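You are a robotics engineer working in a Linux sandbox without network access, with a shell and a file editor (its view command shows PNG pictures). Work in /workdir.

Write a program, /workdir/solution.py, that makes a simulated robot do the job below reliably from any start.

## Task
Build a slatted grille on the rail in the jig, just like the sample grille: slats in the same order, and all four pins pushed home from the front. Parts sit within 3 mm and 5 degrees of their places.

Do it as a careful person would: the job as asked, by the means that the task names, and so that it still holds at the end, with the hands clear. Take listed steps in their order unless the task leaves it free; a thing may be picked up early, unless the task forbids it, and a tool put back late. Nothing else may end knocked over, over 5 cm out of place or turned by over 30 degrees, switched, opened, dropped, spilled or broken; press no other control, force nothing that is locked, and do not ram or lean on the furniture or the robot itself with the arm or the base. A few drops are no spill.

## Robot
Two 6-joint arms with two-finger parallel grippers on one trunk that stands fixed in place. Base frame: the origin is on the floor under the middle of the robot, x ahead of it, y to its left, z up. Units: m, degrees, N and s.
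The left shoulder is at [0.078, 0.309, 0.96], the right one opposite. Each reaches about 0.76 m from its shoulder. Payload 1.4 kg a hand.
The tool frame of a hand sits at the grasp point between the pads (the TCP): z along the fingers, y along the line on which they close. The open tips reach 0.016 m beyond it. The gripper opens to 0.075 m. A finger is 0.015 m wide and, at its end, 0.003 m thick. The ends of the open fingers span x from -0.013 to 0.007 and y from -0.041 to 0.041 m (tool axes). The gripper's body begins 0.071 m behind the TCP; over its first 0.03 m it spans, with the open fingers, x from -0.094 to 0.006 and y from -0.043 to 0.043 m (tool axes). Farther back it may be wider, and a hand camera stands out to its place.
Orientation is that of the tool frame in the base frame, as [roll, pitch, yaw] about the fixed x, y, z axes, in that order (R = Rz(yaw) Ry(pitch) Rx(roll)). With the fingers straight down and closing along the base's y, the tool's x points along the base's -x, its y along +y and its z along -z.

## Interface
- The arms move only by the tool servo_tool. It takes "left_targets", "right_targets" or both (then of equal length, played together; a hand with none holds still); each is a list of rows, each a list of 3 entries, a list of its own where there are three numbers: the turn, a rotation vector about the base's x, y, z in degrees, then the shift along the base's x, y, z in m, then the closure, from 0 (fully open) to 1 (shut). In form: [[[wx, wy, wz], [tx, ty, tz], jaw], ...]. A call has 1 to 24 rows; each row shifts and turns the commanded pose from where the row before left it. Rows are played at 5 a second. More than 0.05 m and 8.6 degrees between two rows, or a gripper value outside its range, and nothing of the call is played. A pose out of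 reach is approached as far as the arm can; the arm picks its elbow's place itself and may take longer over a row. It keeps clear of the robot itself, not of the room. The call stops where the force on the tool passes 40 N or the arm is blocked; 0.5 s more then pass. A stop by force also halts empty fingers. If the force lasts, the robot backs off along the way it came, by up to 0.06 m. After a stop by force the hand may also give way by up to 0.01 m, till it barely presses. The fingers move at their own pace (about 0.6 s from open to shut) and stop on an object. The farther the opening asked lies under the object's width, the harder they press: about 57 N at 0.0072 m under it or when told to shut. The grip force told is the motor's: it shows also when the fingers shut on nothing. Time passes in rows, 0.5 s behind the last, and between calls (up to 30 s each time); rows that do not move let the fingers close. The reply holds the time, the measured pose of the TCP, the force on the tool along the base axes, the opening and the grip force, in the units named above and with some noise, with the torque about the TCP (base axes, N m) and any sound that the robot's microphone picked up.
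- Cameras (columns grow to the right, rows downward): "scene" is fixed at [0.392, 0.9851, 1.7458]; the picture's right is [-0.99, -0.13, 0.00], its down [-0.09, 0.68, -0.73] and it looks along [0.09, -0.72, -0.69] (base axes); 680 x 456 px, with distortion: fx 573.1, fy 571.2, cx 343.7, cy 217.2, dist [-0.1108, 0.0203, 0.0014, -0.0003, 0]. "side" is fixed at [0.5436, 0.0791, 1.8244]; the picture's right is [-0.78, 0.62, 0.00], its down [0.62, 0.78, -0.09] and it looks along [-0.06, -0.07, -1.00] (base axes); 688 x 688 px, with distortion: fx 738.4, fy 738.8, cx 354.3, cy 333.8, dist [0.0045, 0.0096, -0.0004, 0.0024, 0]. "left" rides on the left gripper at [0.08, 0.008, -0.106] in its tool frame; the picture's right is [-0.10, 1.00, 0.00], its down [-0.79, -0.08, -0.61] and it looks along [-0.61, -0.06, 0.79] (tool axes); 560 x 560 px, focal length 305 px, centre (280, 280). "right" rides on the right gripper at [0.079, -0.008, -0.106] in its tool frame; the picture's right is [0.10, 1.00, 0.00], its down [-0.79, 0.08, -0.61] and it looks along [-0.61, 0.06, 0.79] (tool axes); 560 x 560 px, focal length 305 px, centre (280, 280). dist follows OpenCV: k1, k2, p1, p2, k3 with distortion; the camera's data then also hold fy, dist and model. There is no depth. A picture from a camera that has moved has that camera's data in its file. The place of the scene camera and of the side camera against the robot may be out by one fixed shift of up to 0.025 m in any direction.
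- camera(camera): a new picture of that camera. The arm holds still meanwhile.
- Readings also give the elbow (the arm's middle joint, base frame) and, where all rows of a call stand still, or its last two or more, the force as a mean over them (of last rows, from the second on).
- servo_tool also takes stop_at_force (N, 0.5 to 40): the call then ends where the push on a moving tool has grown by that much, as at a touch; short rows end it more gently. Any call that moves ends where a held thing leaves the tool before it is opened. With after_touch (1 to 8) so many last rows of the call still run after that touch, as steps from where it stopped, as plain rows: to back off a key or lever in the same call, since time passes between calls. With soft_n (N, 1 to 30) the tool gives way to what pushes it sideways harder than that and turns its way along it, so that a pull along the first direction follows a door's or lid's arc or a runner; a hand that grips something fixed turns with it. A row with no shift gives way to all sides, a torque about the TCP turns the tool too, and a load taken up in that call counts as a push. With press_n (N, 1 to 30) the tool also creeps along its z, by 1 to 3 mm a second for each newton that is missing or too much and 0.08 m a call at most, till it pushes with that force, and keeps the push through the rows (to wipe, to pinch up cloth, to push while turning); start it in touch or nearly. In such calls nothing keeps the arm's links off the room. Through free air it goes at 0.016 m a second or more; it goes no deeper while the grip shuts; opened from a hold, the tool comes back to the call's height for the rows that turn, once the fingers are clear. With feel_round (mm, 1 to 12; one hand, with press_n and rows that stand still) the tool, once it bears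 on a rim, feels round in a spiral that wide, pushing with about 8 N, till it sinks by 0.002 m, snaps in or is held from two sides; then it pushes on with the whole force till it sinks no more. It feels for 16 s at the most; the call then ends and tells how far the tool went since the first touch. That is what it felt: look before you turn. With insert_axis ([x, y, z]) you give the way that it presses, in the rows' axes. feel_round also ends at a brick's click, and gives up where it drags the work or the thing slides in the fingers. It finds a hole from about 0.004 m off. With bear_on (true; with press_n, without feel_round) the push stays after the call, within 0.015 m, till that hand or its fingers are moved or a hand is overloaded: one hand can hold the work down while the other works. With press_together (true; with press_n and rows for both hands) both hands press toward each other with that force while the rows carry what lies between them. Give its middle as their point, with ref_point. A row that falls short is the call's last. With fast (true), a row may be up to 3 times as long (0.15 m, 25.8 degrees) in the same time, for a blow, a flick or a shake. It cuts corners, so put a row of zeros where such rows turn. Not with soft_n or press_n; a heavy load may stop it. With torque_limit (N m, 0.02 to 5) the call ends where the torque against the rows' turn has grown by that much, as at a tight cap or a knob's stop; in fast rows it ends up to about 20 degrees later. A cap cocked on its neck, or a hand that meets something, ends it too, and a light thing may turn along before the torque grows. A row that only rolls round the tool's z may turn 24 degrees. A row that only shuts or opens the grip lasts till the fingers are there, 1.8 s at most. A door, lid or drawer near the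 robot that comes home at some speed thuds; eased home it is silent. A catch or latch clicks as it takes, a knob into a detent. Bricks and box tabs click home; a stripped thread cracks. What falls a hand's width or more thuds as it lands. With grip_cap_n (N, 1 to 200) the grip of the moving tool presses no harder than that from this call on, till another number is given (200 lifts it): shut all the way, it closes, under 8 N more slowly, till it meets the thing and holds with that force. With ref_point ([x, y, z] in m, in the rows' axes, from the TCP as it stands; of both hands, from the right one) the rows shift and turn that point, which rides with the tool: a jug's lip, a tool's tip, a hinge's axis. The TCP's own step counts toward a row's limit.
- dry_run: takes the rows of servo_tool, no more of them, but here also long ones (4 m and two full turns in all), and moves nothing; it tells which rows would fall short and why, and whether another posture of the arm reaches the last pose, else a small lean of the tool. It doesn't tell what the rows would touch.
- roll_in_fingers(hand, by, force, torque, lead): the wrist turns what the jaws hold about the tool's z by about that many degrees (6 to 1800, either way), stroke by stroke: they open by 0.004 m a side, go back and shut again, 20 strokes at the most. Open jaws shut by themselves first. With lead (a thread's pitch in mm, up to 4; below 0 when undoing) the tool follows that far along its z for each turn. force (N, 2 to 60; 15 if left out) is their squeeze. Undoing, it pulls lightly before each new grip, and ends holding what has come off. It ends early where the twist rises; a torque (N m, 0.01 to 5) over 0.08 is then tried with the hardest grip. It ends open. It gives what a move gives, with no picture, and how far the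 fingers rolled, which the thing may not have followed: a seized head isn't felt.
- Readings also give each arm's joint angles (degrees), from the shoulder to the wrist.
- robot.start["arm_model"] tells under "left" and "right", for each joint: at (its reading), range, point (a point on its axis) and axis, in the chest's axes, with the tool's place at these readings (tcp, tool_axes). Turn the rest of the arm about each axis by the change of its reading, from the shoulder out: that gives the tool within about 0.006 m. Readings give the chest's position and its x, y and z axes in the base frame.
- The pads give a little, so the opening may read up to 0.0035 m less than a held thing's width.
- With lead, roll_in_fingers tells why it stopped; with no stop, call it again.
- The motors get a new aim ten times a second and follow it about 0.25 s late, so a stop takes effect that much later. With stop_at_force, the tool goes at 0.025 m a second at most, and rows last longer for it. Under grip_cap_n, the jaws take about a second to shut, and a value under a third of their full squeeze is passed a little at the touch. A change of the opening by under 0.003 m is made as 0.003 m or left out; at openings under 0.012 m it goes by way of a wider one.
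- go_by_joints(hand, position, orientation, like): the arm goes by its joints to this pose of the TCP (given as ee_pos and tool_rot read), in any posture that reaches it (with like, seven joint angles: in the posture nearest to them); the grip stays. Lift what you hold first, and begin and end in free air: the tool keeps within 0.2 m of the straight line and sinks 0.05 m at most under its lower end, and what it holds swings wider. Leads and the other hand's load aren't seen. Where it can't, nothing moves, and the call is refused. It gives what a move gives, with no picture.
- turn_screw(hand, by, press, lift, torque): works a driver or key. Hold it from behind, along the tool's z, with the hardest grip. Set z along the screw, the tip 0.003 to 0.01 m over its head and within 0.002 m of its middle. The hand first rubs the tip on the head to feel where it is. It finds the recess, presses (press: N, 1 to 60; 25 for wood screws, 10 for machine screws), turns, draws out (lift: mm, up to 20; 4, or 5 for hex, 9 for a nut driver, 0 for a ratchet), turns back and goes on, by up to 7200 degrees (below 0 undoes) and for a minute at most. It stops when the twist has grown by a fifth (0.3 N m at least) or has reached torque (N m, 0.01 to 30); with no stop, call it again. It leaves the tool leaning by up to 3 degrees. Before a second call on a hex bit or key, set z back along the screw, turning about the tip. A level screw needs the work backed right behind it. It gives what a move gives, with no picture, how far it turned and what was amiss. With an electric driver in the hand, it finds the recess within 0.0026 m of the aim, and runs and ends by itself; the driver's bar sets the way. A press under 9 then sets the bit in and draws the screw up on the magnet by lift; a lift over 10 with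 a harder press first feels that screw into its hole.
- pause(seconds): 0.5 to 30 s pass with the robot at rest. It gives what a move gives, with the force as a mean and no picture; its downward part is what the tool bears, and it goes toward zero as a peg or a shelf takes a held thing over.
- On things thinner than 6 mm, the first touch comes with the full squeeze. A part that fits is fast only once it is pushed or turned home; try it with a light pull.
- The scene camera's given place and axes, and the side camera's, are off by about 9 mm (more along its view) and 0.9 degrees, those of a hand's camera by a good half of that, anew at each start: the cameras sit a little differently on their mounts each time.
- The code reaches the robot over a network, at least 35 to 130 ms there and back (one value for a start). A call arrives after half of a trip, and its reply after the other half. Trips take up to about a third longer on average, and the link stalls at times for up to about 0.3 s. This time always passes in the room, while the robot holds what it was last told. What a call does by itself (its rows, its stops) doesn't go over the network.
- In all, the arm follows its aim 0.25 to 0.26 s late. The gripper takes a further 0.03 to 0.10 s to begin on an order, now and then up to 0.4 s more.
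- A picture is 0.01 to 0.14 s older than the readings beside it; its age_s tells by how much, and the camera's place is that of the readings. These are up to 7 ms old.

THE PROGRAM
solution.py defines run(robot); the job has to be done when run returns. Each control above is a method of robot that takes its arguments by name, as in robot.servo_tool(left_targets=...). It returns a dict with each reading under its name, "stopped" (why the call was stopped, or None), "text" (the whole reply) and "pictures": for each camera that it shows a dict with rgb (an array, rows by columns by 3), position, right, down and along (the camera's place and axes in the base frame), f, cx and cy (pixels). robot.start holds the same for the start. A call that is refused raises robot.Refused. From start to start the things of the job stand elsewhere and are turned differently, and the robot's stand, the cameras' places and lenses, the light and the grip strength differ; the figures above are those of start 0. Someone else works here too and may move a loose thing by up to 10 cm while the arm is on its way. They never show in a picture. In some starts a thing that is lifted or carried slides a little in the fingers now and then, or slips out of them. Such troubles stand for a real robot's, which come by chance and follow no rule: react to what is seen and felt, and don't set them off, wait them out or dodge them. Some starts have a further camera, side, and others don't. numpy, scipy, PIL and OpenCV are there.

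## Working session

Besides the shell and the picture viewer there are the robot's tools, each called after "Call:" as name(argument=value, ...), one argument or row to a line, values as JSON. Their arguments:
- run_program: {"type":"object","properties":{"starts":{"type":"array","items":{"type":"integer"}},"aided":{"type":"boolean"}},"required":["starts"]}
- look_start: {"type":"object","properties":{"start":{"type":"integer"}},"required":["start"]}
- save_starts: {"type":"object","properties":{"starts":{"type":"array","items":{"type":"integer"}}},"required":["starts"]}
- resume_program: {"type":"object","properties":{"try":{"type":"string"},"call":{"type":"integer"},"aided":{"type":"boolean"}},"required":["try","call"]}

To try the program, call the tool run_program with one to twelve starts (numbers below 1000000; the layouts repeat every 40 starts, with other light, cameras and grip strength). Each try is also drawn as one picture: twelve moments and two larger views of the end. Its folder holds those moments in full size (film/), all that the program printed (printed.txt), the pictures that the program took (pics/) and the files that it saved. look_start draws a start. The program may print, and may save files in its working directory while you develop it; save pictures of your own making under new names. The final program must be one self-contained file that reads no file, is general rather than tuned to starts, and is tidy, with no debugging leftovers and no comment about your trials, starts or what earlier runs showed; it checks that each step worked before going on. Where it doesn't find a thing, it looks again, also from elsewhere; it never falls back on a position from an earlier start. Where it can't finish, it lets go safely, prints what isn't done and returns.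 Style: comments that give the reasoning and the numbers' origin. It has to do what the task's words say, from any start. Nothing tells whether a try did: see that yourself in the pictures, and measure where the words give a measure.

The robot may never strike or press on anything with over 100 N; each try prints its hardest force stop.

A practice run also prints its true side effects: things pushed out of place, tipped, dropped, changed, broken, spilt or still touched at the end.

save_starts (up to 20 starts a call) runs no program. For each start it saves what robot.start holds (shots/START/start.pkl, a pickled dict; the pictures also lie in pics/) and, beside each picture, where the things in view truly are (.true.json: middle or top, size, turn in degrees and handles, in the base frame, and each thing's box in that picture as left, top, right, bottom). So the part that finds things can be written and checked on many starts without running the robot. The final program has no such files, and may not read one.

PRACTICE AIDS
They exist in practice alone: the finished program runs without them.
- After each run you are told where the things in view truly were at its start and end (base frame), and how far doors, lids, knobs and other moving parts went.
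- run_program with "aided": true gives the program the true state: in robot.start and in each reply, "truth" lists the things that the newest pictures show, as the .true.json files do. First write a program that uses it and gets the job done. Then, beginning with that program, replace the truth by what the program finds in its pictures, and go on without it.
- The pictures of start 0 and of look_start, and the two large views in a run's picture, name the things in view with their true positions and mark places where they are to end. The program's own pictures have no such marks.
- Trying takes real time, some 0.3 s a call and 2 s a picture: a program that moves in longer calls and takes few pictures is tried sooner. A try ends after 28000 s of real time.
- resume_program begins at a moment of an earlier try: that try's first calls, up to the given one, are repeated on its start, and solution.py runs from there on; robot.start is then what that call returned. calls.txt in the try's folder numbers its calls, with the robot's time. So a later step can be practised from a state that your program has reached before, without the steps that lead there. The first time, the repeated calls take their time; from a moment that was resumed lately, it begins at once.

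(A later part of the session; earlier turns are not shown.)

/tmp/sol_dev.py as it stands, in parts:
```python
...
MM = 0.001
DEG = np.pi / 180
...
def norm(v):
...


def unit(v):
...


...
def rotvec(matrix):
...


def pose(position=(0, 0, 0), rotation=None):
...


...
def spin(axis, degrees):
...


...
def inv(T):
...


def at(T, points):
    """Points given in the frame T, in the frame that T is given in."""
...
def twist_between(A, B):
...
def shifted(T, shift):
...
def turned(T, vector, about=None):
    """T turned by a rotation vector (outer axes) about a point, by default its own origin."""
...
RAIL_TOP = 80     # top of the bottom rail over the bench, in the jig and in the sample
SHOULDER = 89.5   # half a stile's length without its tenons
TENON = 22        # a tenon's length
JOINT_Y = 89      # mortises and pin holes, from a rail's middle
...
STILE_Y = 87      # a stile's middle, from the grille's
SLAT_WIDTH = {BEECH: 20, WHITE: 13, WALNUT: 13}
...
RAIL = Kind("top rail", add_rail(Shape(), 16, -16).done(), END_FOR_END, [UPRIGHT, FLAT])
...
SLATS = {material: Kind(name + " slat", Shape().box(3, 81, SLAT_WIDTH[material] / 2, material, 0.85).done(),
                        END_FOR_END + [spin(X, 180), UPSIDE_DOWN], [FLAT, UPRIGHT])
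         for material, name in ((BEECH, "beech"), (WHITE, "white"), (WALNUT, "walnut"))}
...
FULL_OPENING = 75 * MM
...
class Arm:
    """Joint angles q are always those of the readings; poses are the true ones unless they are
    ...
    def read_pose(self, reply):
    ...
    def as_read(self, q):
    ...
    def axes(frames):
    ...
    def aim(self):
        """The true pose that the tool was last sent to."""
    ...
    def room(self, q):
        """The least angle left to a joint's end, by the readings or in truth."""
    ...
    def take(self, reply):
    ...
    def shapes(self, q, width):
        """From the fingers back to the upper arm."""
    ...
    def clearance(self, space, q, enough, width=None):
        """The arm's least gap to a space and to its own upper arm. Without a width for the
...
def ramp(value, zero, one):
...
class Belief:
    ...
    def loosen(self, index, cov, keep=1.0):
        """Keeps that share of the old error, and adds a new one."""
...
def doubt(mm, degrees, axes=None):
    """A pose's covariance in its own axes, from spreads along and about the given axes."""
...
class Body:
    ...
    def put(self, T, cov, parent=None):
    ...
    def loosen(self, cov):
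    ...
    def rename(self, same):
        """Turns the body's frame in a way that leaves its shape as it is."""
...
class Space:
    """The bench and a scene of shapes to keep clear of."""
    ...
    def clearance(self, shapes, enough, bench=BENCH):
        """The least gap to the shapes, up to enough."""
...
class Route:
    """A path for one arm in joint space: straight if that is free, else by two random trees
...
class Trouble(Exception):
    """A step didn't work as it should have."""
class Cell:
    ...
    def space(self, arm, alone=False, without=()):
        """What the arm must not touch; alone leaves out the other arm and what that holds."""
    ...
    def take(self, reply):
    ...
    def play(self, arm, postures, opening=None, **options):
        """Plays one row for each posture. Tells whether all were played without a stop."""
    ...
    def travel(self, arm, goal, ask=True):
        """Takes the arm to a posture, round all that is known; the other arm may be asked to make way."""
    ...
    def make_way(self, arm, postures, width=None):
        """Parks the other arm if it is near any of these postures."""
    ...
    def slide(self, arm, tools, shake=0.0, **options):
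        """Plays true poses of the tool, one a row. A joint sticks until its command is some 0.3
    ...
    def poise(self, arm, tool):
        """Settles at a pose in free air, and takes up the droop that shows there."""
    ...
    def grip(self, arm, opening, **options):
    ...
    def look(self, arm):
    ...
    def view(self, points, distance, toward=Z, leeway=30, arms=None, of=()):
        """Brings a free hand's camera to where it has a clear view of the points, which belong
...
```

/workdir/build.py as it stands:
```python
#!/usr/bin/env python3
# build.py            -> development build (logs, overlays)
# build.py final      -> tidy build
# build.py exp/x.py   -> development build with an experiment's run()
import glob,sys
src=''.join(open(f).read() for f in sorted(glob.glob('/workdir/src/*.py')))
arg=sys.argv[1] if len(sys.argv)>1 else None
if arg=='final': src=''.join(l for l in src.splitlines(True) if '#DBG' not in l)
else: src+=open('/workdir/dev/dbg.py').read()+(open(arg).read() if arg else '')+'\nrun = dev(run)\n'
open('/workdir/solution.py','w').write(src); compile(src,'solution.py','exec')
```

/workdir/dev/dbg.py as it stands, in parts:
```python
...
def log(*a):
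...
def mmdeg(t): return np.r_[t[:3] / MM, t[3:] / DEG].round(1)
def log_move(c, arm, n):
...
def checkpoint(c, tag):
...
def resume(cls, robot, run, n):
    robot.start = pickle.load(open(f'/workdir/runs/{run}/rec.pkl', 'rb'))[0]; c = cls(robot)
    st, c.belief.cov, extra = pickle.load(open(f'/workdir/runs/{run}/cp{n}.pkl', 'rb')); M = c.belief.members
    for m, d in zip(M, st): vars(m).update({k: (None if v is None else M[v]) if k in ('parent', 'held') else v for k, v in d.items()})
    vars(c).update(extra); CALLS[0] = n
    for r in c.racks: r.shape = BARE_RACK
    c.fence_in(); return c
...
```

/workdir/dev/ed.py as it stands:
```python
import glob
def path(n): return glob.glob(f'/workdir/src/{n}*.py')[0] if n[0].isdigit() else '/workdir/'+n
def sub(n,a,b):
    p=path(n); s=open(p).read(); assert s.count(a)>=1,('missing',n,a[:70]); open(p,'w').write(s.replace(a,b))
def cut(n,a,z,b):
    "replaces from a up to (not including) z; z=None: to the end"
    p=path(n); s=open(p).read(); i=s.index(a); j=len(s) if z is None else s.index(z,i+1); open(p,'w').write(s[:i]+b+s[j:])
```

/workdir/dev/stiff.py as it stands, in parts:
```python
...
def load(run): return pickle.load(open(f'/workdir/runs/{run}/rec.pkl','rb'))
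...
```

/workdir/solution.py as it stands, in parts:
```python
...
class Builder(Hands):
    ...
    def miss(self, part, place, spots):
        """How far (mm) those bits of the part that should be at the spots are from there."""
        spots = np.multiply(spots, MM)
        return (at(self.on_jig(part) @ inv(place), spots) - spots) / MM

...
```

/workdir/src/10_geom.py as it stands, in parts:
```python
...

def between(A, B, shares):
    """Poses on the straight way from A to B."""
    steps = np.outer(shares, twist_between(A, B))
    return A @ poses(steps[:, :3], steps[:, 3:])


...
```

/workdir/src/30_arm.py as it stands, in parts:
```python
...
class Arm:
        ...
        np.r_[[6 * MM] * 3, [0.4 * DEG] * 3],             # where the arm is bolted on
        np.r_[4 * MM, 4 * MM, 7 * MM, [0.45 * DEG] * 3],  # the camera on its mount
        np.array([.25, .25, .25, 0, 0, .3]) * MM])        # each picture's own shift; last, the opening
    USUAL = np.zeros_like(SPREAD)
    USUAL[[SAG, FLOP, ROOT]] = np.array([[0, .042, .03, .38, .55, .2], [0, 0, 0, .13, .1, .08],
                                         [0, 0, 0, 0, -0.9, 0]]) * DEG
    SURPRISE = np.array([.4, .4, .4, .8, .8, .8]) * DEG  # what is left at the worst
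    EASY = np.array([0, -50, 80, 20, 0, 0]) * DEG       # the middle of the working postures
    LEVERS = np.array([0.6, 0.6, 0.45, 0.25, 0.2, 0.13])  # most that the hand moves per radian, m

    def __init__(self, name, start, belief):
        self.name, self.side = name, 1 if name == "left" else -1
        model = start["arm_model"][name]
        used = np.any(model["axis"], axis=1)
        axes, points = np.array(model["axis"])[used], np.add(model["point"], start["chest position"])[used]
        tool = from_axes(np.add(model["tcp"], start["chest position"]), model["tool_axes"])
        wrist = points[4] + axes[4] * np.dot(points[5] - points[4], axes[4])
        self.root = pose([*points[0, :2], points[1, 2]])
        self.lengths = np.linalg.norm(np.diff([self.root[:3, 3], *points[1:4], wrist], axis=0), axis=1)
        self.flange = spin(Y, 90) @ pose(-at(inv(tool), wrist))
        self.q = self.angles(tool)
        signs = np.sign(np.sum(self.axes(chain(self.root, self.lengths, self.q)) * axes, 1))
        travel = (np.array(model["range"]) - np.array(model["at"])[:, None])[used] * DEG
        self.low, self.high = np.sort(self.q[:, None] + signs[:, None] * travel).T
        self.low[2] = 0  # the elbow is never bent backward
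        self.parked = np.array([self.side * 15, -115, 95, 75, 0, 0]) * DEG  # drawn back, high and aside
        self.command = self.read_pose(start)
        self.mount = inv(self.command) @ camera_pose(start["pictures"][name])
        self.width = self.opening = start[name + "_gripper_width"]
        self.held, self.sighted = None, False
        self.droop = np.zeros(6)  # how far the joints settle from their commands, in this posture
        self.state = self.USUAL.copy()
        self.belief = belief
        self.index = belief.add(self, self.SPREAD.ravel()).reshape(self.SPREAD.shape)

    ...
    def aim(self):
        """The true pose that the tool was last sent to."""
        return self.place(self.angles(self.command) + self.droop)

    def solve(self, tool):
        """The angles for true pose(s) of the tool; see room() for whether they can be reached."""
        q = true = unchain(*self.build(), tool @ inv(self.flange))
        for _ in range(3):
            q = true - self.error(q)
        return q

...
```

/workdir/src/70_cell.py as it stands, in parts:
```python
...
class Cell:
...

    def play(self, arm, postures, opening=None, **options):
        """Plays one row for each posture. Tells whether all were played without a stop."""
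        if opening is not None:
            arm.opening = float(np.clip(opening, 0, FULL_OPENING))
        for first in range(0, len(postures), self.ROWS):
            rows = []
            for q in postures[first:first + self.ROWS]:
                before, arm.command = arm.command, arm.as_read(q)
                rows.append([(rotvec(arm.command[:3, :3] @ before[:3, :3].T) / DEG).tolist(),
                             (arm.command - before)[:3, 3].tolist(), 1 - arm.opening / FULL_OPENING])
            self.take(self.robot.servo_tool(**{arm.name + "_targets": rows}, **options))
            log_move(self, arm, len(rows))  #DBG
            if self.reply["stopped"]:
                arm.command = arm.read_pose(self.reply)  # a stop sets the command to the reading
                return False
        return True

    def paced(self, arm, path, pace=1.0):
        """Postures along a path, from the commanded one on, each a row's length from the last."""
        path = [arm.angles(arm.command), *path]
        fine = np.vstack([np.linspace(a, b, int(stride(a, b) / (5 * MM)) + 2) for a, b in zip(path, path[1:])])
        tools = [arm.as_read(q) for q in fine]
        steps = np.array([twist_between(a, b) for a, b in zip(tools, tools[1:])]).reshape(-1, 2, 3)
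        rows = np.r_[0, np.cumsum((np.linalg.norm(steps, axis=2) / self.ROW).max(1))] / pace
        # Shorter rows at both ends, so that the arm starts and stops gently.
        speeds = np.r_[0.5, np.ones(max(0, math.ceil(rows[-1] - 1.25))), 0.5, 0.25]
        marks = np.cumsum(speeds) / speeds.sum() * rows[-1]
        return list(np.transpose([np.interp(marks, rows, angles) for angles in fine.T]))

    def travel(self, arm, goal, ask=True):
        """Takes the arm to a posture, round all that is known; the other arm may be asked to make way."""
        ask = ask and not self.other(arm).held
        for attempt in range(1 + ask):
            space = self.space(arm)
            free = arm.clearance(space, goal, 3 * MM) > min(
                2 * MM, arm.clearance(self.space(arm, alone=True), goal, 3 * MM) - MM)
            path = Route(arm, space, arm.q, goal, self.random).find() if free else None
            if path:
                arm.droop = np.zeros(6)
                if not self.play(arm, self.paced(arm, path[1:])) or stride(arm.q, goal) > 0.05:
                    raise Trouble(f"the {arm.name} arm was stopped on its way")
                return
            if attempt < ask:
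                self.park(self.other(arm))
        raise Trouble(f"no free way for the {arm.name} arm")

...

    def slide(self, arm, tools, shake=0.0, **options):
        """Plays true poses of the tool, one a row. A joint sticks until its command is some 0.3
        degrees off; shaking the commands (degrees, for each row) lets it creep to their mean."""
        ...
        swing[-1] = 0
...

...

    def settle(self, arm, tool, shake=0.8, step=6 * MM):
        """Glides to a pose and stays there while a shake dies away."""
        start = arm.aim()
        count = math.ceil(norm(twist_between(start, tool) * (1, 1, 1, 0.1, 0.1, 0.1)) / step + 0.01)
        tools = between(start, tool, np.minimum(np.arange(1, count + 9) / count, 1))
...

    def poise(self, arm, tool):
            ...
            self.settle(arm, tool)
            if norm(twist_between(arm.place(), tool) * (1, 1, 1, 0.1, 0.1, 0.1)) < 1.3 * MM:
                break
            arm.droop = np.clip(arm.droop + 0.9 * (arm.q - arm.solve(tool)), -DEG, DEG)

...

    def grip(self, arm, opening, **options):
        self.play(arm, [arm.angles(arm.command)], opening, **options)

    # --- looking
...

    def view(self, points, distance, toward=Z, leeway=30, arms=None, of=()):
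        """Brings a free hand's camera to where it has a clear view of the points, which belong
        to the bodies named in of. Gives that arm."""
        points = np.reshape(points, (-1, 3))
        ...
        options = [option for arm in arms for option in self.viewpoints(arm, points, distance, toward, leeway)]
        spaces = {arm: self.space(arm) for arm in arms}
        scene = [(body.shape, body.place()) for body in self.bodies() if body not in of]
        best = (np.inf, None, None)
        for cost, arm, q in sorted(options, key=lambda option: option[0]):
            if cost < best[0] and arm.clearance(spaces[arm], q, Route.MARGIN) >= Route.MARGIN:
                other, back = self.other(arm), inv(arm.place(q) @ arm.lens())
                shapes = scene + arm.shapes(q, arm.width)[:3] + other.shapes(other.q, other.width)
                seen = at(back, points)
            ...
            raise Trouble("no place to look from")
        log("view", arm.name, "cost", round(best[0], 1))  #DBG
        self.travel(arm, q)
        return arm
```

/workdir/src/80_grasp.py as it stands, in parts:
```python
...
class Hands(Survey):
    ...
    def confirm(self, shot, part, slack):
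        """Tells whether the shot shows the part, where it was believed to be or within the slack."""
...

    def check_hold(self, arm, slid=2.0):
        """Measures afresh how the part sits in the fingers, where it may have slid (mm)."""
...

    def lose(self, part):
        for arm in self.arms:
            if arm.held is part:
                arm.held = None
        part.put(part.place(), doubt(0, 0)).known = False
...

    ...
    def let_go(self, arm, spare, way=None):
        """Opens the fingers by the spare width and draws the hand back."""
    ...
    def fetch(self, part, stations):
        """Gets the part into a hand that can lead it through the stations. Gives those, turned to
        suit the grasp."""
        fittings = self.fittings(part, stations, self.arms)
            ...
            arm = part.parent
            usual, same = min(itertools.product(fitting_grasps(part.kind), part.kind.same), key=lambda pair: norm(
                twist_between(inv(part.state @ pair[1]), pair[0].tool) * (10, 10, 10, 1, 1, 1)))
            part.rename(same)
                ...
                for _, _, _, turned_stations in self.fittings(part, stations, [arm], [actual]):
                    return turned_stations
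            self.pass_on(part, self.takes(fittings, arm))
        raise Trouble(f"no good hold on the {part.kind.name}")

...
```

```bash
cd /workdir
cat > /tmp/e.py <<'EOF'
from ed import *
sub('30',"""        self.droop = np.zeros(6)  # how far the joints settle from their commands, in this posture
""","""        # How far the joints settle from their commands here, and how far those lie beyond, to push.
        self.droop = self.lean = np.zeros(6)
""")
sub('30',"""self.angles(self.command) + self.droop)""","""self.angles(self.command) + self.droop - self.lean)""")
sub('30',"""    LEVERS =""","""    STIFFNESS = np.array([80, 80, 80, 10, 10, 10])      # N m per radian, from the force readings
    LEVERS =""")
sub('30','''    def solve(self, tool):''','''    def leaning(self, point, force):
        """How far the commands must lie beyond the joints for a force at a point."""
        frames = self.frames(self.q)
        levers = point - np.array(frames)[:, :3, 3]
        return np.sum(self.axes(frames) * np.cross(levers, force), 1) / self.STIFFNESS

    def solve(self, tool):''')
cut('70','    def play(self','    def paced','''    def play(self, arm, postures):
        """Plays one row for each posture. Tells whether all were played without a stop."""
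        commands = [arm.command]
        for q in np.clip(postures, arm.low + DEG, arm.high - DEG):
            twist = twist_between(commands[-1], arm.as_read(q)).reshape(2, 3)
            count = int((np.linalg.norm(twist, axis=1) / self.ROW).max() / 1.05) + 1
            commands += list(between(commands[-1], arm.as_read(q), np.arange(1, count + 1) / count))
        rows = [[(rotvec(b[:3, :3] @ a[:3, :3].T) / DEG).tolist(), (b - a)[:3, 3].tolist(),
                 1 - min(arm.opening / FULL_OPENING, 1)] for a, b in zip(commands, commands[1:])]
        for first in range(0, len(rows), self.ROWS):
            self.take(self.robot.servo_tool(**{arm.name + "_targets": rows[first:first + self.ROWS]}))
            arm.command = commands[min(first + self.ROWS, len(rows))]
            log_move(self, arm, len(rows[first:first + self.ROWS]))  #DBG
            if self.reply["stopped"]:
                arm.command = arm.read_pose(self.reply)  # a stop sets the command to the reading
                arm.droop = arm.lean = np.zeros(6)
                return False
        return True

''')
sub('70',"""                arm.droop = np.zeros(6)
""","""                arm.droop = arm.lean = np.zeros(6)
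""")
cut('70','    def slide(self','    def settle','''    def slide(self, arm, tools, shake=0.0, lean=0.0):
        """Plays true poses of the tool, one a row, and goes over to a new lean meanwhile. A joint
        sticks until its command is some 0.3 degrees off; shaking the commands (degrees, for each
        row) lets it creep to their mean."""
        postures, rows = arm.solve(np.array(tools)), np.arange(len(tools))
        if arm.room(postures).min() < DEG:
            raise Trouble(f"out of the {arm.name} arm's reach")
        swing = np.multiply(shake, DEG) * (-1) ** rows
        swing[-1] = 0
        leans = arm.lean + np.outer(ramp(rows + 1, 0, min(len(rows), 6)), lean - arm.lean)
        arm.lean = leans[-1]
        return self.play(arm, postures - arm.droop + leans + np.outer(swing, self.SHAKE))

    def glide(self, arm, tool, step=8 * MM, shake=0.0):
        """Takes the tool straight to a pose, by a step a row."""
        start = arm.aim()
        count = math.ceil(apart(start, tool) / step + 0.01)
        return self.slide(arm, between(start, tool, np.arange(1, count + 1) / count), shake)

''')
sub('70',"norm(twist_between(start, tool) * (1, 1, 1, 0.1, 0.1, 0.1))","apart(start, tool)")
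sub('70',"norm(twist_between(arm.place(), tool) * (1, 1, 1, 0.1, 0.1, 0.1)) < 1.3 * MM","apart(arm.place(), tool) < 1.8 * MM")
sub('70',"0.9 * (arm.q - arm.solve(tool))","0.8 * (arm.q - arm.solve(tool))")
sub('70','''    def grip(self, arm, opening, **options):
        self.play(arm, [arm.angles(arm.command)], opening, **options)
''','''    def grip(self, arm, opening):
        arm.opening = float(opening)
        self.play(arm, [arm.angles(arm.command)])
''')
sub('70','''        log("view", arm.name, "cost", round(best[0], 1))  #DBG
''','''        log("view", arm.name, "cost", round(best[0], 1))  #DBG
        arm.opening = self.AJAR
''')
sub('70',"shapes = scene + arm.shapes(q, arm.width)[:3] + other","shapes = scene + arm.shapes(q, self.AJAR)[:3] + other")
sub('75','''        for arm in self.arms:
            self.grip(arm, self.AJAR)
''','')
sub('10','''def between(A''','''def apart(A, B):
    """The distance between two poses; a turn counts by how far it moves a point 0.1 m away."""
    return norm(twist_between(A, B) * (1, 1, 1, 0.1, 0.1, 0.1))


def between(A''')
cut('80','    def check_hold','    def lose','''    def check_hold(self, arm, *watchers):
        """Measures afresh how the part sits in the fingers, where it may have slid or turned."""
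        part = arm.held
        if arm.width > 2.5 * MM:
            slack = doubt((2, 0.2, 2), (0.5, 2, 0.5), inv(part.state))
            part.loosen(slack)
            if any([self.confirm(self.look(eye), part, 9 * slack) for eye in (*watchers, arm)]):
                return
        self.lose(part)

''')
sub('80','''        """Gets the part into a hand that can lead it through the stations. Gives those, turned to
        suit the grasp."""''','''        """Gets the part into a hand that can lead it through the stations."""''')
sub('80','''                    return turned_stations
''','''                    return part.rename(inv(turned_stations[0]) @ stations[0])
''')
sub('80','''key=lambda pair: norm(
                twist_between(inv(part.state @ pair[1]), pair[0].tool) * (10, 10, 10, 1, 1, 1)))''','''
                              key=lambda pair: apart(inv(part.state @ pair[1]), pair[0].tool))''')
EOF
./py /tmp/e.py; sed -i 's/part.kind.same), $/part.kind.same),/' src/80_grasp.py
cat > src/85_build.py <<'EOF'


# ----------------------------------------------------------------------------
# Building the grille. Places are poses on the jig, and spots are points there in mm.
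# ----------------------------------------------------------------------------

STILE_TOP = RAIL_TOP + 2 * SHOULDER
GROOVE_Y = 82  # the grooves' bottoms, flush with the tenons' inner faces


def moved(T, mm):
    return shifted(T, np.multiply(mm, MM))


def stile_place(side):
    return moved(spin(X, 90 * side), (0, side * STILE_Y, RAIL_TOP + SHOULDER))


def slat_place(kind, left, right, beyond=-1):
    """A slat with its ends' lower corners at two heights, its left end that far beyond its groove."""
    T = moved(spin(X, np.arcsin((left - right) * MM / (2 * kind.half[1])) / DEG), Z * (left + right) / 2)
    T = T @ pose(Z * kind.half[2])
    return moved(T, Y * (GROOVE_Y + beyond - at(T, kind.shape.corners)[:, 1].max() / MM))


def rail_place(left=STILE_TOP, right=STILE_TOP):
    """The top rail with the mouths of its mortises at two heights."""
    T = moved(spin(X, np.arcsin((left - right) / (2 * JOINT_Y)) / DEG), Z * (left + right) / 2)
    return T @ pose(Z * RAIL.half[2])


def pin_place(side, height):
    return moved(spin(Y, -90), (-9, side * JOINT_Y, height))


class Builder(Hands):
    def spot(self, mm):
        return at(self.jig.place(), np.multiply(mm, MM))

    def tool_for(self, part, place):
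        return self.jig.place() @ np.array(place) @ inv(part.state)

    def miss(self, part, place, spots):
        """How far (mm) those bits of the part that should be at the spots are from there."""
        T = inv(self.jig.place()) @ part.place() @ inv(place)
        return at(T, np.multiply(spots, MM)) / MM - spots

    def bring(self, part, stations, watched):
        """Fetches the part and carries it to the first station. The other hand's camera goes to
        watch some spots from its side, and both cameras measure where the part is."""
        self.fetch(part, stations)
        arm, other = part.parent, self.other(part.parent)
        self.make_way(arm, arm.solve(self.tool_for(part, stations)))
        self.travel(arm, arm.solve(self.tool_for(part, stations[0])))
        self.view(self.spot(watched), 0.16, (-0.4, other.side, 0.7), 30, [other], [part],
                  arm.solve(self.tool_for(part, stations)))
        self.check_hold(arm, other)
        return arm

    def lead(self, part, place, step=4, shake=0.3):
        self.glide(part.parent, self.tool_for(part, place), step * MM, shake)

    def bear(self, part, places, spot, force, shake=0.35):
        """Leads the part through places while it pushes at the spot."""
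        arm = part.parent
        self.slide(arm, self.tool_for(part, places), shake, arm.leaning(self.spot(spot), force))

    def seek(self, part, touch, spot, force, swings, pivot=None):
        """Works a tip of the part into its hole. At the place touch, the tip is in the hole's
        mouth, at the spot. The arm is good to 2 mm or so and a hole takes the tip from 1 mm off,
        so the tip swings about while it bears on the rim. A pivot is an end that is in already."""
        arm, way, offset = part.parent, unit(force), np.zeros(3)

        def displaced(mm):
            if pivot is None:
                return moved(touch, offset + mm)
            turn = np.cross(np.subtract(spot, pivot), offset + mm) / norm(np.subtract(spot, pivot)) ** 2
            return moved(turned(touch, turn, np.multiply(pivot, MM)), Y * (offset + mm))

        for attempt in range(6):
            if pivot is None:
                self.poise(arm, self.tool_for(part, displaced(-7 * way)))
            else:
                self.lead(part, displaced(-7 * way))
            self.bear(part, [displaced(way * mm) for mm in np.minimum(np.arange(-6, 4), 1)], spot, force)
            depth = self.miss(part, touch, spot) @ way
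            log("  SEEK", attempt, offset.round(1), self.miss(part, touch, spot).round(1))  #DBG
            for size in (0.7, 1.2):
                if depth < 5:
                    angles = np.arange(24) * np.pi / 4 * (-1) ** attempt
                    sizes = size * np.r_[np.linspace(0.4, 1, 20), 0.8, 0.5, 0.2, 0]
                    path = (np.c_[np.cos(angles), np.sin(angles)] * sizes[:, None]) @ swings
                    self.bear(part, [displaced(way + mm) for mm in path], spot, force)
                    depth = self.miss(part, touch, spot) @ way
                    log("  SWING", size, self.miss(part, touch, spot).round(1))  #DBG
            self.bear(part, [displaced(way * min(depth - 1, 8))] * 3, spot, 0.3 * way, 0)
            trail = (at(arm.place(), at(inv(arm.aim()), self.spot(spot))) - self.spot(spot)) / MM
            self.check_hold(arm, self.other(arm))
            miss = self.miss(part, touch, spot)
            log("  SEEN", miss.round(1), trail.round(1))  #DBG
            if miss @ way > 2.5 and norm(np.cross(miss, way)) < 4:
                return
            offset = np.clip(0.5 * (offset - trail + way * (trail @ way)), -3, 3)
        raise Trouble(f"the {part.kind.name} didn't go in")

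    def leave(self, part, place, spare):
        """Lets go of a part at its place, and draws the hand out to the front."""
        arm = part.parent
        self.let_go(arm, spare * MM, X)
        part.put(self.jig.place() @ place, doubt(1.5, 1), self.jig).built = True
        for eye in self.arms:
            self.look(eye)
        log("SET", part.kind.name, mmdeg(twist_between(place, part.state)))  #DBG

    def set_stile(self, part, side):
        place, mouth = stile_place(side), np.array([0, side * JOINT_Y, RAIL_TOP])
        touch = moved(place, Z * TENON)
        self.bring(part, [moved(touch, (0, -side * 18, 14)), touch, place], mouth + np.outer((0, 60, 120, 180), Z))
        self.seek(part, touch, mouth, -2.5 * Z, (4 * X, 3 * Y))
        self.lead(part, place)
        self.bear(part, [place] * 10, mouth, -8 * Z)
        self.bear(part, [place] * 4, mouth, 0 * Z)
        self.leave(part, place, 16)

    def set_slat(self, part, stack):
        place = functools.partial(slat_place, part.kind)
        top, low = STILE_TOP, max(STILE_TOP - 35, stack + 4)
        self.bring(part, [place(top + 40, top + 71, -4), place(low, top), place(stack + 7.5, stack + 7.5)],
                   [(0, y, top + z) for y in (-78, 78) for z in (0, 25)])
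        self.lead(part, place(top + 12, top + 43, -4))
        self.seek(part, place(top, top + 31, 1), (0, 78, top), -2 * Z, (4 * X, 0 * Y))
        self.lead(part, place(low, top + 25, 1.5))
        self.lead(part, place(low, top + 12, 1.5))
        self.seek(part, place(low, top, 0), (0, -79, top), -2 * Z, (4 * X, Y), (0, 78, low))
        self.lead(part, place(low, low))
        self.lead(part, place(stack + 2, stack + 2), 8)
        self.bear(part, [place(stack + 2, stack + 2)] * 6, (0, 0, stack), -1 * Z)
        log("DOWN", self.miss(part, place(stack, stack), [(0, y, stack) for y in (80, -80)]).round(1).tolist())  #DBG
        self.leave(part, place(stack, stack), 5)
EOF
cat > /tmp/e.py <<'EOF'
from ed import *
sub('70','''leeway=30, arms=None, of=()):
        """Brings a free hand's camera to where it has a clear view of the points, which belong
        to the bodies named in of. Gives that arm."""''','''leeway=30, arms=None, of=(), busy=()):
        """Brings a free hand's camera to where it has a clear view of the points, which belong
        to the bodies named in of, and is clear of the other arm's busy postures. Gives that arm."""''')
sub('70','''spaces = {arm: self.space(arm) for arm in arms}''','''spaces = {arm: self.space(arm) for arm in arms}
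        taken = Space([shape for q in busy for shape in self.other(arms[0]).shapes(q, FULL_OPENING)])''')
sub('70','''            if cost < best[0] and arm.clearance(spaces[arm], q, Route.MARGIN) >= Route.MARGIN:
''','''            if cost < best[0] and arm.clearance(spaces[arm], q, Route.MARGIN) >= Route.MARGIN \\
                    and taken.clearance(arm.shapes(q, self.AJAR), 0.04, bench=0) >= 0.04:
''')
sub('dev/dbg.py',"""    vars(c).update(extra);""","""    for a in c.arms: a.opening = float(a.opening)
    vars(c).update(extra);""")
EOF
./py /tmp/e.py
cat > exp/t4.py <<'EOF'
def run(robot):
    c=resume(Builder, robot, '015_start17', 46)
    for p,side in zip(c.parts,(1,-1)):
        c.set_stile(p,side); checkpoint(c,'stile')
    stack=RAIL_TOP
    for m in c.order[:2]:
        p=next(p for p in c.parts if p.kind is SLATS[m] and not p.built)
        c.set_slat(p,stack); stack+=SLAT_WIDTH[m]; checkpoint(c,'slat')
EOF
./build.py exp/t4.py
```

```text
(no output)
```

Call:
resume_program(
  try="015_start17",
  call=46,
  aided=true,
)

```text
start 17: the program ran to its end; ended at 330 s after 116 calls; force stops 0; side effects: sd slat9 is still touched; picture: runs/020_start17/film.png
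truly, at the start (base frame, m): grille stile middle [0.304, 0.042, 0.749], turned -12.0 degrees; grille stile middle [0.415, -0.002, 0.749], turned -1.0 degrees; white slat middle [0.305, -0.25, 0.754], turned -90.0 degrees; beech slat middle [0.305, 0.29, 0.758], turned -90.0 degrees; walnut slat middle [0.457, -0.25, 0.754], turned -90.0 degrees; beech slat middle [0.343, 0.29, 0.758], turned -90.0 degrees; white slat middle [0.343, -0.25, 0.754], turned -90.0 degrees; beech slat middle [0.381, 0.29, 0.758], turned -90.0 degrees; white slat middle [0.381, -0.25, 0.754], turned -90.0 degrees; beech slat middle [0.419, 0.29, 0.758], turned -90.0 degrees; walnut slat middle [0.495, -0.25, 0.754], turned -90.0 degrees; beech slat middle [0.457, 0.29, 0.758], turned -90.0 degrees; white slat middle [0.419, -0.25, 0.754], turned -90.0 degrees; top grille rail middle [0.709, -0.12, 0.756], turned -62.0 degrees; walnut pin middle [0.57, 0.358, 0.757], turned -90.0 degrees; walnut pin middle [0.57, 0.313, 0.757], turned -90.0 degrees
truly, at the end (base frame, m): grille stile middle [0.495, -0.066, 0.909], turned 90.0 degrees; grille stile middle [0.495, 0.108, 0.909], turned -90.0 degrees; white slat middle [0.305, -0.25, 0.754], turned -90.0 degrees; beech slat middle [0.305, 0.29, 0.758], turned -90.0 degrees; walnut slat middle [0.457, -0.25, 0.754], turned -90.0 degrees; beech slat middle [0.343, 0.29, 0.758], turned -90.0 degrees; white slat middle [0.343, -0.25, 0.754], turned -90.0 degrees; beech slat middle [0.381, 0.29, 0.758], turned -90.0 degrees; white slat middle [0.495, 0.02, 0.826], turned 90.0 degrees; beech slat middle [0.419, 0.29, 0.758], turned -90.0 degrees; walnut slat middle [0.495, -0.25, 0.754], turned -90.0 degrees; beech slat middle [0.33,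 0.118, 0.932], turned 7.0 degrees; white slat middle [0.419, -0.25, 0.754], turned -90.0 degrees; top grille rail middle [0.709, -0.12, 0.756], turned -62.0 degrees; walnut pin middle [0.57, 0.358, 0.757], turned -90.0 degrees; walnut pin middle [0.57, 0.313, 0.757], turned -90.0 degrees
0, in travel
    raise Trouble(f"no free way for the {arm.name} arm")
<run_path>.Trouble: no free way for the right arm
```

```bash
cd /workdir; grep -vE " mv | pic |settle" runs/020_start17/out.txt | cut -c1-200
```

```text
[46] PICK stile right 1.6 [ -6.1   0.    0.  -69.3  69.3 -69.3] [ 44. -28.  47.  69.   1. -46.]
[56] view left cost 7.1
[62]   SEEK 0 [0. 0. 0.] [-1.7 -3.6 -1. ]
[63]   SWING 0.7 [-1.5 -2.7 -1. ]
[64]   SWING 1.2 [-2.  -1.4 -9.3]
[67]   SEEN [ 0.5 -0.5 -8.7] [-1.1 -0.9 -2.3]
[74] SET stile [ 0.3  0.1 -0.4 -0.1 -0.1  0.1]
[74] CHECKPOINT stile
[74] PICK stile left 1.8 [  6.1   0.   -0.   69.3 -69.3 -69.3] [-54. -51.  91.  47.   1.  47.]
[84] view right cost 6.7
[91]   SEEK 0 [0. 0. 0.] [-1.1  2.1  0. ]
[92]   SWING 0.7 [-2.4  1.1 -9.1]
[95]   SEEN [-1.2 -0.  -8.7] [-0.8  0.7 -0.6]
[102] SET stile [ 0.3 -0.7  0.2  0.  -0.1 -0.2]
[102] CHECKPOINT stile
[102] PICK white slat left 2.2 [  0.1  66.5  14.2 110.4 110.4 -29.6] [-56. -25.  39.  47. -15.  30.]
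[110] PASS 6.4 [0.35 0.07 0.81] [-0.9  0.5  0.1] [1. 0. 0.] -12 [-17. -76. 126.  16. -39.  -8.] [ 39. -55. 112. -15.  19.  79.]
[123] view left cost 8.7
[130]   SEEK 0 [0. 0. 0.] [ -0.6  -1.8 -19. ]
[132]   confirm white slat 0.77 0.74 [-0.7 -1.7  0.1 -0.1 -0.1 -1. ]
[133]   SEEN [ 0.7 -2.8 -9.6] [-0.6 -1.1 -1.8]
[137]   SEEK 0 [0. 0. 0.] [-0.8 -1.4 -9.9]
[140]   SEEN [  0.4  -4.1 -12.4] [-0.6 -0.7 -6.3]
[142]   SEEK 1 [0.3 0.4 0. ] [-0.3 -0.5 -9.2]
[145]   SEEN [  1.7  -2.7 -11. ] [-0.  -0.4 -4.1]
[148] DOWN [[-0.1, 1.1, 5.8], [-0.1, 1.1, 4.1]]
[152] SET white slat [ 0.5 -0.  -0.2 -0.   0.2  0.1]
[152] CHECKPOINT slat
[152] PICK beech slat left 0.8 [  0.  -43.4  10.1 122.  122.  -10.7] [-11. -51.  87.  50.  -8.  78.]
[159] PASS 7.1 [0.32 0.12 0.93] [ 1.   0.1 -0. ] [1. 0. 0.] -12 [-26. -74.  80.  71.  -0. -34.] [ 46. -60. 124. -54.  51. -99.]
[162] Traceback (most recent call last):
  File "solution.py", line 2177, in run
    try: main(robot)
         ~~~~^^^^^^^
  File "solution.py", line 2197, in run
    c.set_slat(p,stack); stack+=SLAT_WIDTH[m]; checkpoint(c,'slat')
    ~~~~~~~~~~^^^^^^^^^
  File "solution.py", line 2114, in set_slat
    self.bring(part, [place(top + 40, top + 71, -4), place(low, top), place(stack + 7.5, stack + 7.5)],
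    ~~~~~~~~~~^^^^^^^^^^^^^^^^^^^^^^^^^^^^^^^^^^^^^^^^^^^^^^^^^^^^^^^^^^^^^^^^^^^^^^^^^^^^^^^^^^^^^^^^^
               [(0, y, top + z) for y in (-78, 78) for z in (0, 25)])
               ^^^^^^^^^^^^^^^^^^^^^^^^^^^^^^^^^^^^^^^^^^^^^^^^^^^^^^
  File "solution.py", line 2037, in bring
    self.fetch(part, stations)
    ~~~~~~~~~~^^^^^^^^^^^^^^^^
  File "solution.py", line 1963, in fetch
    self.pass_on(part, self.takes(fittings, arm))
    ~~~~~~~~~~~~^^^^^^^^^^^^^^^^^^^^^^^^^^^^^^^^^
  File "solution.py", line 1980, in pass_on
    return self.hand_over(part, grasp, place)
           ~~~~~~~~~~~~~~^^^^^^^^^^^^^^^^^^^^
  File "solution.py", line 1916, in hand_over
    self.travel(taker, taker.solve(part.place() @ shifted(grasp.tool, -grasp.way * self.HOVER)))
    ~~~~~~~~~~~^^^^^^^^^^^^^^^^^^^^^^^^^^^^^^^^^^^^^^^^^^^^^^^^^^^^^^^^^^^^^^^^^^^^^^^^^^^^^^^^^
  File "solution.py", line 1350, in travel
    raise Trouble(f"no free way for the {arm.name} arm")
<run_path>.Trouble: no free way for the right arm

[162] real 209 cpu 26
```

```bash
cd /workdir; sed -n '/PICK white/,/Traceback/p' runs/020_start17/out.txt | cut -c1-170; cd runs/020_start17; ls o*.jpg | tr '\n' ' '
```

```text
[102] PICK white slat left 2.2 [  0.1  66.5  14.2 110.4 110.4 -29.6] [-56. -25.  39.  47. -15.  30.]
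[103]  mv l 1 t=219 err [ 1.9  0.2 -3.9] J [ 20  68 -37   6 -10  10] F [1.1, 0.1, -1.7] w 22.2 0.1  
[104]  mv r 15 t=223 err [-0.6 -0.2 -1.8] J [-50 -34  66 -42  67 -25] F [1.5, 0.0, 0.7] w 6.7 0.1  
[105]  mv l 17 t=227 err [-1.4 -0.8  2.2] J [-27 -53  59 -35  45 -21] F [2.5, -6.0, -1.6] w 22.2 0.1  
[106]  pic l cam [-2.6  0.3  1.8  0.1 -0.2  0.1] F:0.99 F:0.96 ra:0.97 whsl:1.00 whsl:0.98 whsl:1.00 whsl:1.00 wasl:0.97 wasl:0.91
[107]  mv l 13 t=231 err [-0.4  0.8 -3.4] J [ -8  26  19 -23  35  -5] F [2.6, -4.2, -0.9] w 22.2 0.1  
[107]   settle [ 1.9  2.2 -3.3]
[108]  mv l 1 t=232 err [-0.4  0.8 -1.5] J [-12  30 -41  49  46  -3] F [-0.6, 1.4, -0.3] w 4.8 55.9  
[109]  mv l 7 t=234 err [-1.5  1.7 -8.3] J [-18  94 -26  24  58 -10] F [0.3, -0.3, -1.1] w 4.8 56.2  
[110]  pic l cam [-0.6 -0.5  0.6  0.1 -0.1  0.1] F:0.94 F:1.00 ra:0.96 whsl:0.92 whsl:0.98 whsl:0.99 whsl:1.00 wasl:0.96 wasl:0.93
[110] PASS 6.4 [0.35 0.07 0.81] [-0.9  0.5  0.1] [1. 0. 0.] -12 [-17. -76. 126.  16. -39.  -8.] [ 39. -55. 112. -15.  19.  79.]
[111]  mv r 1 t=236 err [-1.  -0.  -1.4] J [-39 -22  41 -10  51 -15] F [-1.4, 0.5, -1.6] w 28.9 0.0  
[112]  mv l 23 t=242 err [ 0.2 -1.4 -1.6] J [-43  45 -37   8  34  28] F [2.2, -0.7, -1.5] w 4.8 56.0  
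[113]  pic l cam [-1.  -1.9 -0.   0.3 -0.1  0. ] F:0.97 F:1.00 ji:0.98 sagr:0.95 ra:0.92 pibl:0.96 whsl:0.97 whsl:0.99 whsl:0.95 whsl:0.99 wasl:0.82 wasl:0.99
[114]  mv r 16 t=247 err [ 1.9 -1.2  1.6] J [-20 -33  12  -8 -22 -23] F [0.3, -0.8, 1.3] w 28.9 0.1  
[115]  pic r cam [-0.1 -0.6  0.  -0.1 -0.  -0.1] F:0.94 F:0.83 ji:0.86 sagr:0.85 ra:0.79 pibl:0.85 st:0.99 besl:0.87 besl:0.94 whsl:1.00 pi:0.94 pi:0.75 pi:0.94 pi:0.76
[116]  mv r 13 t=251 err [-2.9 -1.2 -0.7] J [ 16 -29  70 -30 -17 -11] F [-0.6, -1.8, -0.5] w 28.9 0.0  
[116]   settle [-2.4 -1.6 -0.6]
[117]  mv r 1 t=252 err [-2.5 -1.6 -0.7] J [  7 -28  71 -31 -12  -2] F [-2.7, -1.2, 1.0] w 11.8 56.0  
[118]  mv l 1 t=253 err [-0.1 -1.4 -1.8] J [-45  43 -26  -3  48 -23] F [1.7, -0.7, -0.6] w 20.7 0.0  
[119]  mv l 6 t=255 err [-1.1  0.8 -2.9] J [ -4  29  34 -42  39 -25] F [0.3, -0.9, -2.7] w 20.7 0.1  
[120]  pic r cam [ 0.2 -1.9 -0.9  0.2  0.1 -0.1] F:1.00 F:0.95 ji:0.93 sagr:0.91 ra:0.75 pibl:0.95 st:0.91 besl:0.92 besl:0.97 besl:0.92 besl:0.97 whsl:0.97 pi:0.94 pi:0.
[121]  mv l 11 t=259 err [ 0.6 -1.9 -1.8] J [-37  36   2  12  -3 -39] F [1.4, 1.0, 0.0] w 20.7 0.0  
[122]  mv r 24 t=265 err [-0.7 -2.2  4.6] J [-14 -62  44 -52  27  12] F [-1.4, -1.2, -2.2] w 11.8 56.8  
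[123]  mv r 9 t=267 err [-1.3 -2.2  2.9] J [  -8 -101   89   -5   50   78] F [2.0, 3.4, -0.4] w 11.8 56.1  
[123] view left cost 8.7
[124]  mv l 10 t=270 err [-2.  -0.8  0.6] J [-14 -65  83 -46  21 -42] F [-5.2, -0.4, -3.6] w 5.6 0.0  
[125]  pic l cam [ 0.9 -0.2 -0.8  0.1  0.2  0.1] F:1.00 F:1.00 ji:0.96 sagr:0.98 ra:0.85 st:0.93 st:0.91 tora:0.97 whsl:0.98 whsl:1.00 wasl:0.94 wasl:0.89
[126]  pic r cam [-0.7 -1.6 -0.4  0.1 -0.1  0.1] F:0.99 F:0.95 ji:1.00 sagr:0.96 st:0.98 st:0.94 whsl:0.99
[127]  mv r 8 t=274 err [-1.8 -1.1  3.9] J [ 12 -58  32 -28 -23 -13] F [0.2, 0.3, 1.1] w 11.8 55.9  
[128]  mv r 10 t=276 err [-1.1 -0.7 -2.5] J [  6   7  53 -54  -2   9] F [1.8, 1.7, -0.6] w 11.8 55.6  
[128]   settle [-1.1 -0.8 -2.5]
[129]  mv r 9 t=279 err [-1.5 -0.9 -2.5] J [  9  -4  67 -52  -1  17] F [-0.6, -0.7, 0.1] w 11.8 55.4  
[129]   settle [-0.6 -0.3 -0.5]
[130]  mv r 10 t=281 err [-0.6 -0.9 -1. ] J [ -1 -30  41  40   9  49] F [-2.4, -2.5, 1.4] w 11.8 56.0  
[130]   SEEK 0 [0. 0. 0.] [ -0.6  -1.8 -19. ]
[131]  mv r 3 t=283 err [-1.5 -1.6 -0.6] J [  3 -31  71 -29  -2 -16] F [0.4, 0.7, -1.4] w 11.8 56.0  
[132]  pic l cam [-0.2 -0.1 -0.2  0.  -0.   0. ] F:1.00 F:1.00 ji:0.94 sagr:0.96 ra:0.74 st:0.91 st:0.89 tora:0.97 whsl:0.77 wasl:0.89 wasl:0.94
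[132]   confirm white slat 0.77 0.74 [-0.7 -1.7  0.1 -0.1 -0.1 -1. ]
[133]  pic r cam [-0.6 -0.2 -0.4  0.  -0.1  0. ] F:1.00 F:0.84 ji:0.99 sagr:0.94 st:0.93 st:0.89 whsl:0.98
[133]   SEEN [ 0.7 -2.8 -9.6] [-0.6 -1.1 -1.8]
[134]  mv r 7 t=286 err [-1.2 -2.2  2.2] J [ -1 -67  66  -8  -8  23] F [0.6, -0.2, 0.7] w 11.8 55.9  
[135]  mv r 3 t=287 err [-1.8 -1.4  0.2] J [  6 -45  80 -22   4 -21] F [-1.8, -1.1, 0.8] w 11.8 56.3  
[136]  mv r 2 t=288 err [-1.9  0.4 -1. ] J [ 20 -28  48  24   2  29] F [3.0, 3.7, -3.0] w 11.8 56.1  
[137]  mv r 10 t=291 err [-1.6 -0.9 -0.9] J [  9  -7  57 -56  -4 -30] F [2.0, 2.2, -0.8] w 11.8 56.1  
[137]   SEEK 0 [0. 0. 0.] [-0.8 -1.4 -9.9]
[138]  mv r 3 t=292 err [-1.8 -1.4 -7.3] J [  8  33  81 -13  -6  41] F [-0.2, 0.7, -1.6] w 11.8 55.9  
[139]  pic l cam [-0.   0.1 -0.1  0.   0.  -0. ] F:1.00 F:1.00 ji:0.94 sagr:0.95 ra:0.33 st:0.92 st:0.90 tora:0.97 whsl:0.95 wasl:0.61
[140]  pic r cam [-0.1  0.3 -0.1 -0.  -0.   0.1] F:0.95 F:0.82 ji:0.92 sagr:0.92 st:0.84 st:0.92 tora:0.99 whsl:0.91
[140]   SEEN [  0.4  -4.1 -12.4] [-0.6 -0.7 -6.3]
[141]  mv r 3 t=295 err [-1.2 -2.4 -6.9] J [ -4  38  94 -66   2  13] F [0.4, -0.5, -1.3] w 11.8 55.7  
[142]  mv r 10 t=297 err [-1.6 -0.5 -0.2] J [ 11 -19  50 -30  -2 -18] F [-0.5, -0.3, 0.3] w 11.8 55.5  
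[142]   SEEK 1 [0.3 0.4 0. ] [-0.3 -0.5 -9.2]
[143]  mv r 3 t=299 err [-1.2 -1.1 -5. ] J [ 4 17 63 -4  1 25] F [0.9, 1.5, -1.6] w 11.8 56.1  
[144]  pic l cam [-0.   0.  -0.2  0.  -0.   0. ] F:1.00 F:1.00 ji:0.94 sagr:0.94 ra:0.63 st:0.92 st:0.89 tora:0.97 whsl:0.93 wasl:0.68
[145]  pic r cam [-0.4  0.1 -0.2 -0.  -0.1  0.1] F:0.98 F:0.80 ji:0.95 sagr:0.91 st:0.87 st:0.86 tora:1.00 whsl:0.97
[145]   SEEN [  1.7  -2.7 -11. ] [-0.  -0.4 -4.1]
[146]  mv r 6 t=302 err [-1.  -1.3 -0.1] J [  1 -26  58 -27   7 -19] F [-0.6, -0.5, -1.9] w 11.8 56.3  
[147]  mv r 18 t=306 err [-1.7 -1.1  1.2] J [  7 -48  90 -31  10 -23] F [0.1, 0.4, 3.7] w 11.8 55.7  
[148]  mv r 6 t=308 err [-0.7  1.   7.3] J [  13  -54   20 -147   -5  -17] F [0.3, 1.1, 1.6] w 11.8 56.0  
[148] DOWN [[-0.1, 1.1, 5.8], [-0.1, 1.1, 4.1]]
[149]  mv r 1 t=309 err [-0.2  1.3 11.7] J [  12 -112   24 -132  -24   -9] F [-0.6, 0.6, 1.3] w 17.0 0.1  
[150]  mv r 6 t=311 err [-0.3 -1.7 -5.6] J [-12  29  52  50  46  25] F [0.3, 2.0, -3.3] w 17.0 0.0  
[151]  pic l cam [-0.   0.1 -0.1  0.  -0.  -0. ] F:0.96 F:1.00 ji:0.93 sagr:0.94 ra:0.82 st:0.92 st:0.92 tora:0.96 whsl:0.98 whsl:1.00 wasl:0.92 wasl:0.90
[152]  pic r cam [ 0.3 -1.3 -0.4  0.2 -0.   0.1] F:0.95 F:0.95 ji:0.96 sagr:0.99 st:1.00 st:0.88 whsl:0.97
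[152] SET white slat [ 0.5 -0.  -0.2 -0.   0.2  0.1]
[152] CHECKPOINT slat
[152] PICK beech slat left 0.8 [  0.  -43.4  10.1 122.  122.  -10.7] [-11. -51.  87.  50.  -8.  78.]
[153]  mv l 1 t=313 err [-1.1 -1.1  0.8] J [-17 -60  74 -67  21 -49] F [0.9, 0.0, 0.1] w 22.6 0.0  
[154]  mv l 13 t=316 err [ 1.6 -0.8  1.1] J [ -5  10 -45  11  -1 -58] F [-2.1, 0.5, 1.2] w 22.6 0.1  
[155]  pic l cam [ 0.9 -2.5 -1.6  0.1  0.2 -0.1] F:0.98 F:0.96 ji:0.97 sagr:0.96 ra:0.86 pibl:0.96 tora:1.00 besl:0.98 besl:1.00 besl:0.77 besl:1.00 besl:1.00 pi:0.97 pi:
[156]  mv l 13 t=320 err [-0.1  0.6  0.4] J [  6 -18  23 -20   6 -11] F [-1.5, 0.2, 0.2] w 22.6 0.1  
[156]   settle [-0.6 -1.7  0.5]
[157]  mv l 1 t=321 err [1.9 0.4 0.8] J [  3 -30  37 -81  17 -11] F [-0.8, 0.1, -0.2] w 4.8 56.0  
[158]  mv l 7 t=323 err [-2.6  2.  -4. ] J [ 14  20  72 -55  15  -4] F [6.7, -1.9, -2.6] w 4.8 55.4  
[159]  pic l cam [ 0.6 -1.9 -0.4  0.1  0.1 -0.1] F:0.98 F:1.00 ji:0.97 sagr:0.97 ra:0.95 pibl:0.97 tora:0.99 besl:0.98 besl:1.00 besl:0.92 besl:1.00 besl:0.99 pi:0.98 pi:
[159] PASS 7.1 [0.32 0.12 0.93] [ 1.   0.1 -0. ] [1. 0. 0.] -12 [-26. -74.  80.  71.  -0. -34.] [ 46. -60. 124. -54.  51. -99.]
[160]  mv r 1 t=326 err [-0.9 -1.1  1. ] J [   4   23    7 -140  -17  -34] F [0.1, 0.8, -0.6] w 35.9 0.1  
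[161]  mv l 15 t=330 err [0.1 1.3 2.3] J [ 10 -42   3  10  15  17] F [1.0, -0.3, 0.8] w 4.8 55.6  
[162]  pic l cam [ 0.4 -0.1 -0.7  0.1  0.1 -0. ] F:0.96 F:1.00 ji:0.93 sagr:0.81 ra:0.84 ra:0.87 pibl:0.89 st:0.99 tora:0.96 besl:0.99 besl:1.00 besl:0.97 besl:0.92 besl:
[162] Traceback (most recent call last):
o0050.jpg o0054.jpg o0058.jpg o0059.jpg o0066.jpg o0067.jpg o0073.jpg o0074.jpg o0079.jpg o0083.jpg o0086.jpg o0087.jpg o0094.jpg o0095.jpg o0101.jpg o0102.jpg o0106.jpg o0110.jpg o0113.jpg o0115.jpg o0120.jpg o0125.jpg o0126.jpg o0132.jpg o0133.jpg o0139.jpg o0140.jpg o0144.jpg o0145.jpg o0151.jpg o0152.jpg o0155.jpg o0159.jpg o0162.jpg 
```

```bash
cd /workdir/runs/020_start17; python3 ../../dev/mont.py ../../dev/a.png 2 0.7 o0139.jpg o0140.jpg o0115.jpg o0162.jpg
```

```text
(no output)
```

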